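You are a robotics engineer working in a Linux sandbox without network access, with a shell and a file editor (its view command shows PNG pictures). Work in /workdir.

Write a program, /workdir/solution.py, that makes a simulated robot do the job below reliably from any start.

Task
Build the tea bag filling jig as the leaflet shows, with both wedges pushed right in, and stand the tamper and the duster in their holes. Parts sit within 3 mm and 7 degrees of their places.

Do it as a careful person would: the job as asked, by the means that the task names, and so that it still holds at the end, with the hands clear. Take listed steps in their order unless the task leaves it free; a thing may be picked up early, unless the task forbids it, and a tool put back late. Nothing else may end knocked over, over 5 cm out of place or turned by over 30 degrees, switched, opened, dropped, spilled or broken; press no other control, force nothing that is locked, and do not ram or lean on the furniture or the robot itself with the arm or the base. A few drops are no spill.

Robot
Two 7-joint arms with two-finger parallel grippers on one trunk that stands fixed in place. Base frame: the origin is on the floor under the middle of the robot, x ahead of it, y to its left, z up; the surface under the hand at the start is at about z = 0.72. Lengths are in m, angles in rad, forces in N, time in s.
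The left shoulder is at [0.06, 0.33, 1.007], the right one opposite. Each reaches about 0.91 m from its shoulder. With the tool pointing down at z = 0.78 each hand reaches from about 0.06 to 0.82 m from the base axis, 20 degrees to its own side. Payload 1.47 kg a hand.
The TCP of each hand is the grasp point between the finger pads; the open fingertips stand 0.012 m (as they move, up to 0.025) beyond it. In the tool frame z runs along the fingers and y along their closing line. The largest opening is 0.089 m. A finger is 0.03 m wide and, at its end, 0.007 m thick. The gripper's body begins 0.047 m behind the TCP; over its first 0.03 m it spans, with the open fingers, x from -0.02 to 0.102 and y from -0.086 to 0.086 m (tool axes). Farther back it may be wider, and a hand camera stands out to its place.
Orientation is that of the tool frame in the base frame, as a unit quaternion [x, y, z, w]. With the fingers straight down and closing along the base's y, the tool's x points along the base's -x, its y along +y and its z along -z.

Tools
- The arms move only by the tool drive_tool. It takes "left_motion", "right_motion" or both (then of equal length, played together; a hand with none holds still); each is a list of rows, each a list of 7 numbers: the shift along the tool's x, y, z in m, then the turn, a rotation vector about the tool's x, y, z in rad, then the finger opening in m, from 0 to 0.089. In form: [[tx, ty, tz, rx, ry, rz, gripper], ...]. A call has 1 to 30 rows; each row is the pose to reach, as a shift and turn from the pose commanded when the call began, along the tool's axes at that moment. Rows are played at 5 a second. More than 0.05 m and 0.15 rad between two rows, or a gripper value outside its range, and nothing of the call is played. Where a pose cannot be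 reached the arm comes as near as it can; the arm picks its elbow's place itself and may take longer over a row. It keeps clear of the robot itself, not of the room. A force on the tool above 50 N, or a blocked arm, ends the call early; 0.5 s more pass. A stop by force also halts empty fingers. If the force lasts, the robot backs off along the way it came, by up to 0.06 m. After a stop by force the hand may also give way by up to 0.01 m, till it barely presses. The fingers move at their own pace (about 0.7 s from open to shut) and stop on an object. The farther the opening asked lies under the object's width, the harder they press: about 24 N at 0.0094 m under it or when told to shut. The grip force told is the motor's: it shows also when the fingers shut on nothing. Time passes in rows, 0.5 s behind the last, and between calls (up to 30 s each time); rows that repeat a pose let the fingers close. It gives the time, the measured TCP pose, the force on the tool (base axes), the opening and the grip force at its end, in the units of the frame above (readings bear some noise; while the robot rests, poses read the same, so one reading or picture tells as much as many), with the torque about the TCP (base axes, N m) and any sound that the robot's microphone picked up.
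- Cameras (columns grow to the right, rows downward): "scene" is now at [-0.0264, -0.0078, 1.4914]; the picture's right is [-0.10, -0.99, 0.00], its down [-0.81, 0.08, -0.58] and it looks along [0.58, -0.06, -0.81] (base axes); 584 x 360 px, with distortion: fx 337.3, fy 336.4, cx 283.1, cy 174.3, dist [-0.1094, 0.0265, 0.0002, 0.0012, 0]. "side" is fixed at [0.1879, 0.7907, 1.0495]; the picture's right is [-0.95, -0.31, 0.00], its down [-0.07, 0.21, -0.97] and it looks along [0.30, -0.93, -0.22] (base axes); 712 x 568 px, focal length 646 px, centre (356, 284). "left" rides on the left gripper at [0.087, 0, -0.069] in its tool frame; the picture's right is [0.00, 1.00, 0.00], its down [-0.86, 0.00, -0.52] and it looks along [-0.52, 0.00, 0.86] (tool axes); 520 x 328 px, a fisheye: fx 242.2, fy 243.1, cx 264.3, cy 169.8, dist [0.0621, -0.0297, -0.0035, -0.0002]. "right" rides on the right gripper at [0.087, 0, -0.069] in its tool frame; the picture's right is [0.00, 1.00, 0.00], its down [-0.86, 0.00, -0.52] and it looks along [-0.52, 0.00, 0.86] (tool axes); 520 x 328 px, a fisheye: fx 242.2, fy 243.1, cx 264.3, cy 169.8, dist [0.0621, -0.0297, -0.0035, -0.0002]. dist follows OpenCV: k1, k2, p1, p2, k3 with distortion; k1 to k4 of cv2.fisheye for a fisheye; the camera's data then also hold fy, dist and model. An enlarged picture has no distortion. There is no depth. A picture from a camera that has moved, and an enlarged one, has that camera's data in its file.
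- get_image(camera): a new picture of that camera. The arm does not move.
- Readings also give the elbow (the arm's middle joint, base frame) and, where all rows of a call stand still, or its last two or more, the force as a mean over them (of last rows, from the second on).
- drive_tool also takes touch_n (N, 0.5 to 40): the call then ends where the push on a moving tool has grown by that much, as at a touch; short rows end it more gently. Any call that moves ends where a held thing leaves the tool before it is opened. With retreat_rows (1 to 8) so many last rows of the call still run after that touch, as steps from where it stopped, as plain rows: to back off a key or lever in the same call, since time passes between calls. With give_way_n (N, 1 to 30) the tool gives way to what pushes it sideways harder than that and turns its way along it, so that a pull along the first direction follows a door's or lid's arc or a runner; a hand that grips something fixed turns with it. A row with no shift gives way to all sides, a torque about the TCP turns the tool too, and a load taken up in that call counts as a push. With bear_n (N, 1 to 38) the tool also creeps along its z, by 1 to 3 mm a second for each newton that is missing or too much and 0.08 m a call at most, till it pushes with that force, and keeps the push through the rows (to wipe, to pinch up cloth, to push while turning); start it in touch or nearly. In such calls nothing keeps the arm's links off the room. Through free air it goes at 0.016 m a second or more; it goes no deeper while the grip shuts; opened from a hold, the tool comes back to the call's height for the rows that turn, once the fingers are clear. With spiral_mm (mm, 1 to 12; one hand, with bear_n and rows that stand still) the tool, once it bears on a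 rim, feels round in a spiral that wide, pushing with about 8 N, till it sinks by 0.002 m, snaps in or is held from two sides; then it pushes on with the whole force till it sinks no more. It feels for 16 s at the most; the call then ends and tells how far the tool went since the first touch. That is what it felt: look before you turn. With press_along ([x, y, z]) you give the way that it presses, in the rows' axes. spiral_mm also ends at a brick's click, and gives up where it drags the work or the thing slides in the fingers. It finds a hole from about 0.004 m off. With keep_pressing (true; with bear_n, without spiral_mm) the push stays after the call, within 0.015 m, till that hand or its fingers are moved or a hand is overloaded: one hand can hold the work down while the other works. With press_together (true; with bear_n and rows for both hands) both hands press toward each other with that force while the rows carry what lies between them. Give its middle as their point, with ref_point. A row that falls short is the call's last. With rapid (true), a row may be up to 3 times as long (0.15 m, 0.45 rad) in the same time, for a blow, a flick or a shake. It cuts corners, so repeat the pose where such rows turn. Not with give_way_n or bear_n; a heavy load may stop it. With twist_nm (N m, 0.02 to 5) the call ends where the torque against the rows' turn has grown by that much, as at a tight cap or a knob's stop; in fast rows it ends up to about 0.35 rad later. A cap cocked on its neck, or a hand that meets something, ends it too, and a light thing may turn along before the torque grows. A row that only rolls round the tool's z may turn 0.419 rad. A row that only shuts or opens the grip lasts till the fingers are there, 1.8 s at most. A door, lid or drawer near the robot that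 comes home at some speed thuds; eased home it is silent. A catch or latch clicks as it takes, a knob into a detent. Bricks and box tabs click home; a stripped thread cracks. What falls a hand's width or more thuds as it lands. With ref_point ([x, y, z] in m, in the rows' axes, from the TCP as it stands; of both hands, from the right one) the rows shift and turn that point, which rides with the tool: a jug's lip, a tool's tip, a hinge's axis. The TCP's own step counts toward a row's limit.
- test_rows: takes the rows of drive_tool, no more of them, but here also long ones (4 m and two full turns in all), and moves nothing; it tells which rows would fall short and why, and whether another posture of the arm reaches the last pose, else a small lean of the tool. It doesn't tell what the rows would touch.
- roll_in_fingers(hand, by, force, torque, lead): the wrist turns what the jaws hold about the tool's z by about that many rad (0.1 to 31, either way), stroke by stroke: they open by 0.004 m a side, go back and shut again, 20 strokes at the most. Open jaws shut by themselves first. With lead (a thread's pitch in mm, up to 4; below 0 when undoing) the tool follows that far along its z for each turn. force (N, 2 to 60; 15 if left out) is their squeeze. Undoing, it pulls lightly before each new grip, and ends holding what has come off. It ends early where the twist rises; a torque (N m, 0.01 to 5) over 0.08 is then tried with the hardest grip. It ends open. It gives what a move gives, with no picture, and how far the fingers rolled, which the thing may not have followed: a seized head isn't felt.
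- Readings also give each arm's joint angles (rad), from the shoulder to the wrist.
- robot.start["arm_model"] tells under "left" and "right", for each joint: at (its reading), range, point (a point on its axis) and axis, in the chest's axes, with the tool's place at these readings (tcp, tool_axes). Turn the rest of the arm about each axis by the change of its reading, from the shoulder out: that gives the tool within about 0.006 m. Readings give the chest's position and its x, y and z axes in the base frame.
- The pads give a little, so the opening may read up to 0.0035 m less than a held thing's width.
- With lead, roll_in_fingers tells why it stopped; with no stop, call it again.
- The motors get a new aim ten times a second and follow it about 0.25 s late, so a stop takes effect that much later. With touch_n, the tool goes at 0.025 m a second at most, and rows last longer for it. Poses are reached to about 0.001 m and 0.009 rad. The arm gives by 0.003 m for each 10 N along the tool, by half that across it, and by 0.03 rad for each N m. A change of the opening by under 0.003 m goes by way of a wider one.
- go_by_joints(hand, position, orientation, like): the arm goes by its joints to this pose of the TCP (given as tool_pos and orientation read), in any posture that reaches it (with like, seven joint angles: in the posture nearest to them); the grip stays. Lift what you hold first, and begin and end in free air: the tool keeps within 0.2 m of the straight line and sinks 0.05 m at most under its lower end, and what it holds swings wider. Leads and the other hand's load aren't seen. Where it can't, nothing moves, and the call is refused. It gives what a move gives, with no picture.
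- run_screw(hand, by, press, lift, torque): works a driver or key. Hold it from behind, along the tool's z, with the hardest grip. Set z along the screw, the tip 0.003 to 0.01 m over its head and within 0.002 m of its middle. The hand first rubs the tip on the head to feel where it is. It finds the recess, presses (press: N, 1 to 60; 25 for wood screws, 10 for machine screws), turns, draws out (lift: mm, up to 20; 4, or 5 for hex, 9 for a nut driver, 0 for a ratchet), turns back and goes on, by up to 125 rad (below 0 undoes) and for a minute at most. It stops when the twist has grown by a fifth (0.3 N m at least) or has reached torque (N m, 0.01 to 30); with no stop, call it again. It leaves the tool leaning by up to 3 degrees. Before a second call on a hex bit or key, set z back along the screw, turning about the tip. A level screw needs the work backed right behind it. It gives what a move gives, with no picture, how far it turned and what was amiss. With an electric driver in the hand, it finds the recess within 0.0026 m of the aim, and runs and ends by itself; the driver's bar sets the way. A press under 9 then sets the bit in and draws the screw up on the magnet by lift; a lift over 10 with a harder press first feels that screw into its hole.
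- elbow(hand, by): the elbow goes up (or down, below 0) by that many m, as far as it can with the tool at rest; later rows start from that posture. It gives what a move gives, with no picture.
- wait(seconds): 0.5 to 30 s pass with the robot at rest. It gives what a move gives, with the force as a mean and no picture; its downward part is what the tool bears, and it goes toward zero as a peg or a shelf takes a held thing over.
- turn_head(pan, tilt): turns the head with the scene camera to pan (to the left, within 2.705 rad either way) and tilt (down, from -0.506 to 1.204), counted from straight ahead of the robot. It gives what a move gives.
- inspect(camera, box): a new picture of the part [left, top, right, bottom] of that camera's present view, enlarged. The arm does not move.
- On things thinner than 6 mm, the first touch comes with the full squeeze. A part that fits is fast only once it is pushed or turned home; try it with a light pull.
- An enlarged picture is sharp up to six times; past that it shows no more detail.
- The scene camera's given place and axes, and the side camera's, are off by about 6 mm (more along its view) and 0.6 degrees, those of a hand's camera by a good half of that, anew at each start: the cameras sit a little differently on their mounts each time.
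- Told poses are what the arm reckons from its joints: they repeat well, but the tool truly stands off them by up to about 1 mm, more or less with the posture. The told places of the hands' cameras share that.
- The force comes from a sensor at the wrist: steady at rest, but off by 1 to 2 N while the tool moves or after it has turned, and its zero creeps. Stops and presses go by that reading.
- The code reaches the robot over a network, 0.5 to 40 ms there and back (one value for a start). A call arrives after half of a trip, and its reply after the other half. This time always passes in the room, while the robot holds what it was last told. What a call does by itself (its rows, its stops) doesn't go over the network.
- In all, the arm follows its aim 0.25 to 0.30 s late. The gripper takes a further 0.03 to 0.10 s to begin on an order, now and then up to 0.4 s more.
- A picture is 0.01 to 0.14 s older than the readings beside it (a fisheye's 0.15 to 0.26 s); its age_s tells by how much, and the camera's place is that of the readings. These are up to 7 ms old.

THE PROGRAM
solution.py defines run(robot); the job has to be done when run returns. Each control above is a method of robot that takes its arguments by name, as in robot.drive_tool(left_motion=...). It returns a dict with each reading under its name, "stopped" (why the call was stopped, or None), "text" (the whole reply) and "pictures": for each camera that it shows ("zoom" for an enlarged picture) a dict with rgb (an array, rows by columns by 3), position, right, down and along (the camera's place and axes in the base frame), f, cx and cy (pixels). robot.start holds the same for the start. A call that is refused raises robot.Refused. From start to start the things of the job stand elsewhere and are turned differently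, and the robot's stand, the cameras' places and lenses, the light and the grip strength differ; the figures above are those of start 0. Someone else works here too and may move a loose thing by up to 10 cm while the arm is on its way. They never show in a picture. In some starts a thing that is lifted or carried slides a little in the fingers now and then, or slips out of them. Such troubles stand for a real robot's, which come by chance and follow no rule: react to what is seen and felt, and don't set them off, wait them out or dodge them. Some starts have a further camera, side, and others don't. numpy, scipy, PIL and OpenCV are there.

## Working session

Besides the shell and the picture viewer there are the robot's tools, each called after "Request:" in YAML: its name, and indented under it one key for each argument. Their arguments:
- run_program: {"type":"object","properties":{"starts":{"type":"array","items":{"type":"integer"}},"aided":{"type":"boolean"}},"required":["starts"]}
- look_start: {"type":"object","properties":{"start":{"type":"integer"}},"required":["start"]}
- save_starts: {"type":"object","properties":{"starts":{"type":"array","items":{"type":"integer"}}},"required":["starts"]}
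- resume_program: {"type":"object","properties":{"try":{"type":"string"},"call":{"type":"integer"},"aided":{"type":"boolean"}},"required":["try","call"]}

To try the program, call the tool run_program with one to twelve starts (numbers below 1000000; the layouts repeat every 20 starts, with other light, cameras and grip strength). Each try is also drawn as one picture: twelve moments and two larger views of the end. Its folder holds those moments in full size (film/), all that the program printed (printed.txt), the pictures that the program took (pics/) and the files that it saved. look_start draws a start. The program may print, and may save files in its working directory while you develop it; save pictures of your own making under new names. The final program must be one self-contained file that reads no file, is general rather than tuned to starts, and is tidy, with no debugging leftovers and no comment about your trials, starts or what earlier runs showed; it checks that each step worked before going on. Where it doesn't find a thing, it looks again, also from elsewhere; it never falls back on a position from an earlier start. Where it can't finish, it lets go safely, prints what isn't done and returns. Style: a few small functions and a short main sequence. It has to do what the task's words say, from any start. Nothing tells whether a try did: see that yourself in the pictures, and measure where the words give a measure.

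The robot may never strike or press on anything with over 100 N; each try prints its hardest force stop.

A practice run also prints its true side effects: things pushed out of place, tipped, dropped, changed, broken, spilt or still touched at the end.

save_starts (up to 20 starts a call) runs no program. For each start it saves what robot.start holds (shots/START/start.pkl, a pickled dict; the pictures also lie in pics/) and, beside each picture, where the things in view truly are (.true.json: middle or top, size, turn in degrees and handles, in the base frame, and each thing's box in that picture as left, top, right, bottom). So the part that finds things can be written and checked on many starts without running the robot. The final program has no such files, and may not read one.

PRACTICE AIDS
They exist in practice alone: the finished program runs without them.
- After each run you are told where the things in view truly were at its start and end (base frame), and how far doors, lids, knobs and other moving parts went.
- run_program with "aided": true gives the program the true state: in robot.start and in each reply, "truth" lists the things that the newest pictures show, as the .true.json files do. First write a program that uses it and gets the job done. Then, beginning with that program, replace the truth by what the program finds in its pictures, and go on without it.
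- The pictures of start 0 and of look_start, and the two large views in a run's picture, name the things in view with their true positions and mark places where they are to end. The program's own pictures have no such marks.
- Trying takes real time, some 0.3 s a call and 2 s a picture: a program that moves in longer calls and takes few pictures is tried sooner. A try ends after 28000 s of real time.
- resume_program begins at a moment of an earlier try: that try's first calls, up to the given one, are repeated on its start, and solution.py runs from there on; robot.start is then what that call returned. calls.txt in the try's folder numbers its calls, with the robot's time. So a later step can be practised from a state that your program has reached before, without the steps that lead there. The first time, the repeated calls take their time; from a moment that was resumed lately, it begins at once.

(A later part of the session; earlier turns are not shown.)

Request:
run_program:
  starts: [143,144,145,146,147,148,149,150]

```text
start 143: the program ran to its end; ended at 776 s after 494 calls; force stops 0; side effects: none; picture: runs/038_start143/film.png
truly, at the start (base frame, m): jig base middle [0.59, -0.115, 0.732], turned -90.0 degrees; bag holder middle [0.391, -0.246, 0.757], turned -99.0 degrees; bag holder middle [0.404, -0.326, 0.757], turned -5.0 degrees; bag holder middle [0.496, -0.516, 0.757], turned 34.0 degrees; bag holder middle [0.553, -0.41, 0.757], turned -25.0 degrees; upright middle [0.396, -0.09, 0.783], turned -165.0 degrees; upright middle [0.461, -0.437, 0.783], turned 15.0 degrees; funnel bar middle [0.486, -0.178, 0.726], turned -91.0 degrees; locking wedge middle [0.408, 0.065, 0.729], turned 38.0 degrees; locking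 wedge middle [0.417, 0.2, 0.729], turned -145.0 degrees; leaf funnel middle [0.505, 0.225, 0.757], turned -8.0 degrees; leaf funnel middle [0.491, 0.132, 0.757], turned -27.0 degrees; leaf funnel middle [0.413, 0.301, 0.757], turned -95.0 degrees; leaf funnel middle [0.605, 0.099, 0.761], turned -88.0 degrees; leaf tamper middle [0.632, -0.445, 0.771], turned -90.0 degrees; leaf duster middle [0.632, -0.5, 0.772], turned -90.0 degrees
truly, at the end (base frame, m): jig base middle [0.59, -0.115, 0.732], turned -90.0 degrees; bag holder middle [0.611, -0.208, 0.765], turned -90.0 degrees; bag holder middle [0.611, -0.083, 0.765], turned 90.0 degrees; bag holder middle [0.611, -0.022, 0.765], turned -90.0 degrees; bag holder middle [0.611, -0.146, 0.765], turned 90.0 degrees; upright middle [0.61, 0.025, 0.791], turned -90.0 degrees; upright middle [0.61, -0.255, 0.791], turned 90.0 degrees; funnel bar middle [0.611, -0.115, 0.83], turned -90.0 degrees; locking wedge middle [0.611, -0.262, 0.845], turned -90.0 degrees; locking wedge middle [0.611, 0.031, 0.845], turned 90.0 degrees; leaf funnel middle [0.612, -0.084, 0.83], turned -36.0 degrees; leaf funnel middle [0.611, -0.209, 0.83], turned -60.0 degrees; leaf funnel middle [0.611, -0.022, 0.83], turned -124.0 degrees; leaf funnel middle [0.612, -0.145, 0.83], turned -74.0 degrees; leaf tamper middle [0.556, -0.065, 0.775], turned -45.0 degrees; leaf duster middle [0.556, -0.166, 0.776], turned -59.0 degrees
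The jig is built.

start 144: the program ran to its end; ended at 777 s after 496 calls; force stops 0; side effects: none; picture: runs/038_start144/film.png
truly, at the start (base frame, m): jig base middle [0.54, -0.165, 0.732], turned -90.0 degrees; bag holder middle [0.364, -0.487, 0.757], turned -31.0 degrees; bag holder middle [0.4, -0.404, 0.757], turned 148.0 degrees; bag holder middle [0.334, -0.394, 0.757], turned -82.0 degrees; bag holder middle [0.365, -0.568, 0.757], turned 101.0 degrees; upright middle [0.484, -0.52, 0.783], turned -2.0 degrees; upright middle [0.486, -0.582, 0.783], turned -179.0 degrees; funnel bar middle [0.376, -0.169, 0.726], turned -98.0 degrees; locking wedge middle [0.401, 0.167, 0.729], turned -160.0 degrees; locking wedge middle [0.352, 0.229, 0.729], turned -120.0 degrees; leaf funnel middle [0.487, 0.186, 0.761], turned -88.0 degrees; leaf funnel middle [0.561, 0.226, 0.757], turned -135.0 degrees; leaf funnel middle [0.411, 0.077, 0.757], turned 147.0 degrees; leaf funnel middle [0.507, 0.046, 0.757], turned -163.0 degrees; leaf tamper middle [0.557, -0.489, 0.771], turned -94.0 degrees; leaf duster middle [0.554, -0.544, 0.772], turned -94.0 degrees
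truly, at the end (base frame, m): jig base middle [0.54, -0.165, 0.732], turned -90.0 degrees; bag holder middle [0.56, -0.134, 0.765], turned 90.0 degrees; bag holder middle [0.56, -0.258, 0.765], turned 90.0 degrees; bag holder middle [0.56, -0.072, 0.765], turned -90.0 degrees; bag holder middle [0.56, -0.196, 0.765], turned 90.0 degrees; upright middle [0.56, -0.305, 0.791], turned 90.0 degrees; upright middle [0.56, -0.025, 0.791], turned -90.0 degrees; funnel bar middle [0.56, -0.165, 0.83], turned -90.0 degrees; locking wedge middle [0.56, -0.019, 0.845], turned 90.0 degrees; locking wedge middle [0.56, -0.311, 0.845], turned -90.0 degrees; leaf funnel middle [0.56, -0.073, 0.83], turned -105.0 degrees; leaf funnel middle [0.56, -0.134, 0.83], turned -165.0 degrees; leaf funnel middle [0.56, -0.196, 0.83], turned 119.0 degrees; leaf funnel middle [0.561, -0.258, 0.83], turned -178.0 degrees; leaf tamper middle [0.506, -0.115, 0.775], turned -48.0 degrees; leaf duster middle [0.505, -0.215, 0.776], turned -44.0 degrees
The jig is built.

start 145: the program ran to its end; ended at 742 s after 486 calls; force stops 0; side effects: none; picture: runs/038_start145/film.png
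truly, at the start (base frame, m): jig base middle [0.64, -0.115, 0.732], turned -90.0 degrees; bag holder middle [0.448, -0.252, 0.757], turned -16.0 degrees; bag holder middle [0.441, -0.343, 0.757], turned -88.0 degrees; bag holder middle [0.53, -0.5, 0.757], turned -173.0 degrees; bag holder middle [0.515, -0.388, 0.757], turned 170.0 degrees; upright middle [0.458, -0.097, 0.783], turned -135.0 degrees; upright middle [0.448, -0.187, 0.783], turned -53.0 degrees; funnel bar middle [0.537, -0.138, 0.726], turned -90.0 degrees; locking wedge middle [0.453, 0.111, 0.729], turned 32.0 degrees; locking wedge middle [0.449, 0.166, 0.729], turned -62.0 degrees; leaf funnel middle [0.459, 0.281, 0.757], turned -43.0 degrees; leaf funnel middle [0.556, 0.276, 0.757], turned -66.0 degrees; leaf funnel middle [0.563, 0.163, 0.761], turned -93.0 degrees; leaf funnel middle [0.662, 0.127, 0.757], turned -152.0 degrees; leaf tamper middle [0.636, -0.435, 0.771], turned -107.0 degrees; leaf duster middle [0.62, -0.488, 0.772], turned -107.0 degrees
truly, at the end (base frame, m): jig base middle [0.64, -0.115, 0.732], turned -90.0 degrees; bag holder middle [0.66, -0.021, 0.765], turned -90.0 degrees; bag holder middle [0.66, -0.208, 0.765], turned -90.0 degrees; bag holder middle [0.66, -0.146, 0.765], turned -90.0 degrees; bag holder middle [0.661, -0.084, 0.765], turned -90.0 degrees; upright middle [0.66, 0.025, 0.791], turned -90.0 degrees; upright middle [0.66, -0.255, 0.791], turned -90.0 degrees; funnel bar middle [0.66, -0.115, 0.83], turned -90.0 degrees; locking wedge middle [0.66, 0.031, 0.845], turned 90.0 degrees; locking wedge middle [0.66, -0.261, 0.845], turned -90.0 degrees; leaf funnel middle [0.661, -0.022, 0.83], turned -45.0 degrees; leaf funnel middle [0.661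, -0.084, 0.83], turned -66.0 degrees; leaf funnel middle [0.661, -0.208, 0.83], turned -90.0 degrees; leaf funnel middle [0.661, -0.146, 0.83], turned -153.0 degrees; leaf tamper middle [0.605, -0.065, 0.775], turned -75.0 degrees; leaf duster middle [0.606, -0.165, 0.776], turned -75.0 degrees
The jig is built.

start 146: the program ran to its end; ended at 781 s after 501 calls; force stops 0; side effects: none; picture: runs/038_start146/film.png
truly, at the start (base frame, m): jig base middle [0.64, -0.015, 0.732], turned -90.0 degrees; bag holder middle [0.504, -0.247, 0.757], turned -107.0 degrees; bag holder middle [0.503, -0.411, 0.757], turned 58.0 degrees; bag holder middle [0.426, -0.351, 0.757], turned -93.0 degrees; bag holder middle [0.443, -0.206, 0.757], turned -79.0 degrees; upright middle [0.519, -0.325, 0.783], turned -49.0 degrees; upright middle [0.581, -0.386, 0.783], turned 114.0 degrees; funnel bar middle [0.533, -0.019, 0.726], turned -93.0 degrees; locking wedge middle [0.432, 0.142, 0.729], turned 70.0 degrees; locking wedge middle [0.442, 0.355, 0.729], turned 98.0 degrees; leaf funnel middle [0.575, 0.353, 0.761], turned -86.0 degrees; leaf funnel middle [0.5, 0.214, 0.757], turned -120.0 degrees; leaf funnel middle [0.445, 0.016, 0.757], turned 144.0 degrees; leaf funnel middle [0.664, 0.275, 0.761], turned -86.0 degrees; leaf tamper middle [0.664, -0.341, 0.771], turned -97.0 degrees; leaf duster middle [0.657, -0.396, 0.772], turned -97.0 degrees
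truly, at the end (base frame, m): jig base middle [0.64, -0.015, 0.732], turned -90.0 degrees; bag holder middle [0.66, -0.046, 0.765], turned -90.0 degrees; bag holder middle [0.66, 0.078, 0.765], turned -90.0 degrees; bag holder middle [0.66, 0.016, 0.765], turned -90.0 degrees; bag holder middle [0.66, -0.108, 0.765], turned -90.0 degrees; upright middle [0.66, 0.125, 0.791], turned 90.0 degrees; upright middle [0.66, -0.155, 0.791], turned 90.0 degrees; funnel bar middle [0.66, -0.015, 0.83], turned -90.0 degrees; locking wedge middle [0.661, -0.161, 0.845], turned -90.0 degrees; locking wedge middle [0.66, 0.131, 0.845], turned 90.0 degrees; leaf funnel middle [0.66, 0.078, 0.83], turned -105.0 degrees; leaf funnel middle [0.66, 0.015, 0.83], turned -135.0 degrees; leaf funnel middle [0.66, -0.109, 0.83], turned 127.0 degrees; leaf funnel middle [0.66, -0.046, 0.83], turned -105.0 degrees; leaf tamper middle [0.605, 0.035, 0.775], turned -46.0 degrees; leaf duster middle [0.606, -0.065, 0.776], turned -61.0 degrees
The jig is built.

start 147: the program ran to its end; ended at 822 s after 528 calls; force stops 0; side effects: none; picture: runs/038_start147/film.png
truly, at the start (base frame, m): jig base middle [0.59, -0.015, 0.732], turned -90.0 degrees; bag holder middle [0.413, -0.084, 0.757], turned -134.0 degrees; bag holder middle [0.437, -0.387, 0.757], turned -133.0 degrees; bag holder middle [0.486, -0.266, 0.757], turned -83.0 degrees; bag holder middle [0.395, -0.233, 0.757], turned -10.0 degrees; upright middle [0.549, -0.252, 0.783], turned -14.0 degrees; upright middle [0.619, -0.271, 0.787], turned -88.0 degrees; funnel bar middle [0.488, -0.037, 0.726], turned -90.0 degrees; locking wedge middle [0.407, 0.225, 0.729], turned -139.0 degrees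; locking wedge middle [0.371, 0.285, 0.729], turned -133.0 degrees; leaf funnel middle [0.448, 0.322, 0.757], turned 17.0 degrees; leaf funnel middle [0.609, 0.313, 0.761], turned -91.0 degrees; leaf funnel middle [0.557, 0.201, 0.757], turned -102.0 degrees; leaf funnel middle [0.489, 0.405, 0.757], turned 153.0 degrees; leaf tamper middle [0.621, -0.326, 0.771], turned -88.0 degrees; leaf duster middle [0.623, -0.381, 0.772], turned -88.0 degrees
truly, at the end (base frame, m): jig base middle [0.59, -0.015, 0.732], turned -90.0 degrees; bag holder middle [0.61, -0.046, 0.765], turned -90.0 degrees; bag holder middle [0.61, -0.108, 0.765], turned -90.0 degrees; bag holder middle [0.611, 0.078, 0.765], turned -90.0 degrees; bag holder middle [0.609, 0.016, 0.765], turned 90.0 degrees; upright middle [0.61, 0.125, 0.791], turned 90.0 degrees; upright middle [0.61, -0.155, 0.791], turned -90.0 degrees; funnel bar middle [0.611, -0.015, 0.83], turned -90.0 degrees; locking wedge middle [0.611, -0.162, 0.845], turned -90.0 degrees; locking wedge middle [0.611, 0.13, 0.845], turned 90.0 degrees; leaf funnel middle [0.611, 0.015, 0.83], turned -13.0 degrees; leaf funnel middle [0.611, -0.109, 0.83], turned -130.0 degrees; leaf funnel middle [0.611, 0.078, 0.83], turned -117.0 degrees; leaf funnel middle [0.612, -0.046, 0.83], turned 105.0 degrees; leaf tamper middle [0.556, 0.035, 0.775], turned -44.0 degrees; leaf duster middle [0.556, -0.065, 0.776], turned -31.0 degrees
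The jig is built.

start 148: the program ran to its end; ended at 792 s after 504 calls; force stops 0; side effects: none; picture: runs/038_start148/film.png
truly, at the start (base frame, m): jig base middle [0.59, -0.115, 0.732], turned -90.0 degrees; bag holder middle [0.393, -0.483, 0.757], turned 76.0 degrees; bag holder middle [0.475, -0.351, 0.757], turned -97.0 degrees; bag holder middle [0.547, -0.359, 0.757], turned 153.0 degrees; bag holder middle [0.474, -0.503, 0.757], turned 10.0 degrees; upright middle [0.548, -0.531, 0.783], turned -89.0 degrees; upright middle [0.41, -0.267, 0.783], turned 129.0 degrees; funnel bar middle [0.482, -0.091, 0.726], turned -89.0 degrees; locking wedge middle [0.382, 0.078, 0.729], turned -22.0 degrees; locking wedge middle [0.407, 0.179, 0.729], turned 63.0 degrees; leaf funnel middle [0.517, 0.275, 0.757], turned -21.0 degrees; leaf funnel middle [0.488, 0.185, 0.757], turned 8.0 degrees; leaf funnel middle [0.39, -0.015, 0.757], turned -40.0 degrees; leaf funnel middle [0.596, 0.097, 0.757], turned 69.0 degrees; leaf tamper middle [0.632, -0.445, 0.771], turned -90.0 degrees; leaf duster middle [0.632, -0.5, 0.772], turned -90.0 degrees
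truly, at the end (base frame, m): jig base middle [0.59, -0.115, 0.732], turned -90.0 degrees; bag holder middle [0.61, -0.209, 0.765], turned 90.0 degrees; bag holder middle [0.61, -0.022, 0.765], turned -90.0 degrees; bag holder middle [0.611, -0.084, 0.765], turned -90.0 degrees; bag holder middle [0.611, -0.146, 0.765], turned 90.0 degrees; upright middle [0.61, 0.025, 0.791], turned 90.0 degrees; upright middle [0.61, -0.255, 0.791], turned 90.0 degrees; funnel bar middle [0.611, -0.115, 0.83], turned -90.0 degrees; locking wedge middle [0.611, -0.261, 0.845], turned -90.0 degrees; locking wedge middle [0.611, 0.031, 0.845], turned 90.0 degrees; leaf funnel middle [0.611, -0.023, 0.83], turned -51.0 degrees; leaf funnel middle [0.611, -0.147, 0.83], turned -25.0 degrees; leaf funnel middle [0.611, -0.208, 0.83], turned -69.0 degrees; leaf funnel middle [0.612, -0.084, 0.83], turned 67.0 degrees; leaf tamper middle [0.556, -0.065, 0.775], turned -44.0 degrees; leaf duster middle [0.556, -0.166, 0.776], turned -45.0 degrees
The jig is built.

start 149: the program ran to its end; ended at 1002 s after 632 calls; force stops 0; side effects: none; picture: runs/038_start149/film.png
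truly, at the start (base frame, m): jig base middle [0.69, -0.165, 0.732], turned -90.0 degrees; bag holder middle [0.492, -0.385, 0.757], turned -106.0 degrees; bag holder middle [0.512, -0.501, 0.757], turned -92.0 degrees; bag holder middle [0.513, -0.24, 0.757], turned -100.0 degrees; bag holder middle [0.595, -0.398, 0.757], turned -1.0 degrees; upright middle [0.634, -0.529, 0.783], turned -39.0 degrees; upright middle [0.571, -0.492, 0.783], turned -4.0 degrees; funnel bar middle [0.585, -0.165, 0.726], turned -88.0 degrees; locking wedge middle [0.52, 0.071, 0.729], turned 36.0 degrees; locking wedge middle [0.5, 0.227, 0.729], turned -47.0 degrees; leaf funnel middle [0.618, 0.243, 0.757], turned -132.0 degrees; leaf funnel middle [0.721, 0.234, 0.757], turned 144.0 degrees; leaf funnel middle [0.494, -0.098, 0.757], turned 168.0 degrees; leaf funnel middle [0.551, 0.148, 0.757], turned -179.0 degrees; leaf tamper middle [0.732, -0.495, 0.771], turned -90.0 degrees; leaf duster middle [0.732, -0.55, 0.772], turned -90.0 degrees
truly, at the end (base frame, m): jig base middle [0.69, -0.165, 0.732], turned -90.0 degrees; bag holder middle [0.711, -0.259, 0.765], turned -90.0 degrees; bag holder middle [0.71, -0.071, 0.765], turned -90.0 degrees; bag holder middle [0.71, -0.196, 0.765], turned -90.0 degrees; bag holder middle [0.711, -0.134, 0.765], turned -90.0 degrees; upright middle [0.71, -0.305, 0.791], turned -90.0 degrees; upright middle [0.71, -0.025, 0.791], turned 90.0 degrees; funnel bar middle [0.71, -0.165, 0.83], turned -90.0 degrees; locking wedge middle [0.711, -0.02, 0.845], turned 90.0 degrees; locking wedge middle [0.711, -0.312, 0.845], turned -90.0 degrees; leaf funnel middle [0.711, -0.073, 0.83], turned -131.0 degrees; leaf funnel middle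 [0.711, -0.135, 0.83], turned 142.0 degrees; leaf funnel middle [0.711, -0.258, 0.83], turned 152.0 degrees; leaf funnel middle [0.711, -0.197, 0.83], turned 152.0 degrees; leaf tamper middle [0.656, -0.115, 0.775], turned -47.0 degrees; leaf duster middle [0.656, -0.215, 0.776], turned -60.0 degrees
Setback: the right hand was stopped on its way (stopped (right hand): the held thing left the tool; the commanded pose is now the measured one).
Setback: the right hand was stopped on its way (stopped (right hand): the held thing left the tool; the commanded pose is now the measured one).
The jig is built.

start 150: the program ran to its end; ended at 885 s after 558 calls; force stops 0; side effects: none; picture: runs/038_start150/film.png
truly, at the start (base frame, m): jig base middle [0.64, -0.015, 0.732], turned -90.0 degrees; bag holder middle [0.538, -0.335, 0.757], turned 60.0 degrees; bag holder middle [0.442, -0.128, 0.757], turned -61.0 degrees; bag holder middle [0.454, -0.397, 0.757], turned -72.0 degrees; bag holder middle [0.526, -0.418, 0.757], turned 21.0 degrees; upright middle [0.518, -0.221, 0.783], turned 80.0 degrees; upright middle [0.572, -0.238, 0.783], turned 3.0 degrees; funnel bar middle [0.529, 0.008, 0.726], turned -93.0 degrees; locking wedge middle [0.495, 0.316, 0.729], turned -49.0 degrees; locking wedge middle [0.498, 0.392, 0.729], turned -39.0 degrees; leaf funnel middle [0.579, 0.379, 0.757], turned 123.0 degrees; leaf funnel middle [0.675, 0.389, 0.757], turned 23.0 degrees; leaf funnel middle [0.553, 0.25, 0.757], turned 95.0 degrees; leaf funnel middle [0.419, 0.338, 0.757], turned -151.0 degrees; leaf tamper middle [0.66, -0.352, 0.771], turned -96.0 degrees; leaf duster middle [0.655, -0.407, 0.772], turned -96.0 degrees
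truly, at the end (base frame, m): jig base middle [0.64, -0.015, 0.732], turned -90.0 degrees; bag holder middle [0.66, -0.108, 0.765], turned 90.0 degrees; bag holder middle [0.66, -0.045, 0.765], turned -90.0 degrees; bag holder middle [0.661, 0.017, 0.765], turned -90.0 degrees; bag holder middle [0.66, 0.078, 0.765], turned -90.0 degrees; upright middle [0.66, -0.155, 0.791], turned 90.0 degrees; upright middle [0.66, 0.125, 0.791], turned 90.0 degrees; funnel bar middle [0.661, -0.015, 0.83], turned -90.0 degrees; locking wedge middle [0.661, -0.162, 0.845], turned -90.0 degrees; locking wedge middle [0.661, 0.131, 0.845], turned 90.0 degrees; leaf funnel middle [0.661, -0.046, 0.83], turned 75.0 degrees; leaf funnel middle [0.662, -0.109, 0.83], turned -5.0 degrees; leaf funnel middle [0.662, 0.016, 0.83], turned 79.0 degrees; leaf funnel middle [0.661, 0.078, 0.83], turned 180.0 degrees; leaf tamper middle [0.606, 0.035, 0.775], turned -45.0 degrees; leaf duster middle [0.606, -0.066, 0.776], turned -61.0 degrees
Setback: the fingers met something on the way to the wedge.
The jig is built.
```

```bash
cd /workdir && cmp solution.py final_a.py && echo identical && wc -l solution.py && python3 -c "import ast;ast.parse(open('solution.py').read());print('parses')" && grep -nE "open\(|pickle|truth|np\.load|imread" solution.py | head
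```

```text
identical
2057 solution.py
parses
1649:def ways_into_the_open(bench, thing):
1677:    for hand, shift in product(bench.hands, ways_into_the_open(bench, thing)[:6]):
```

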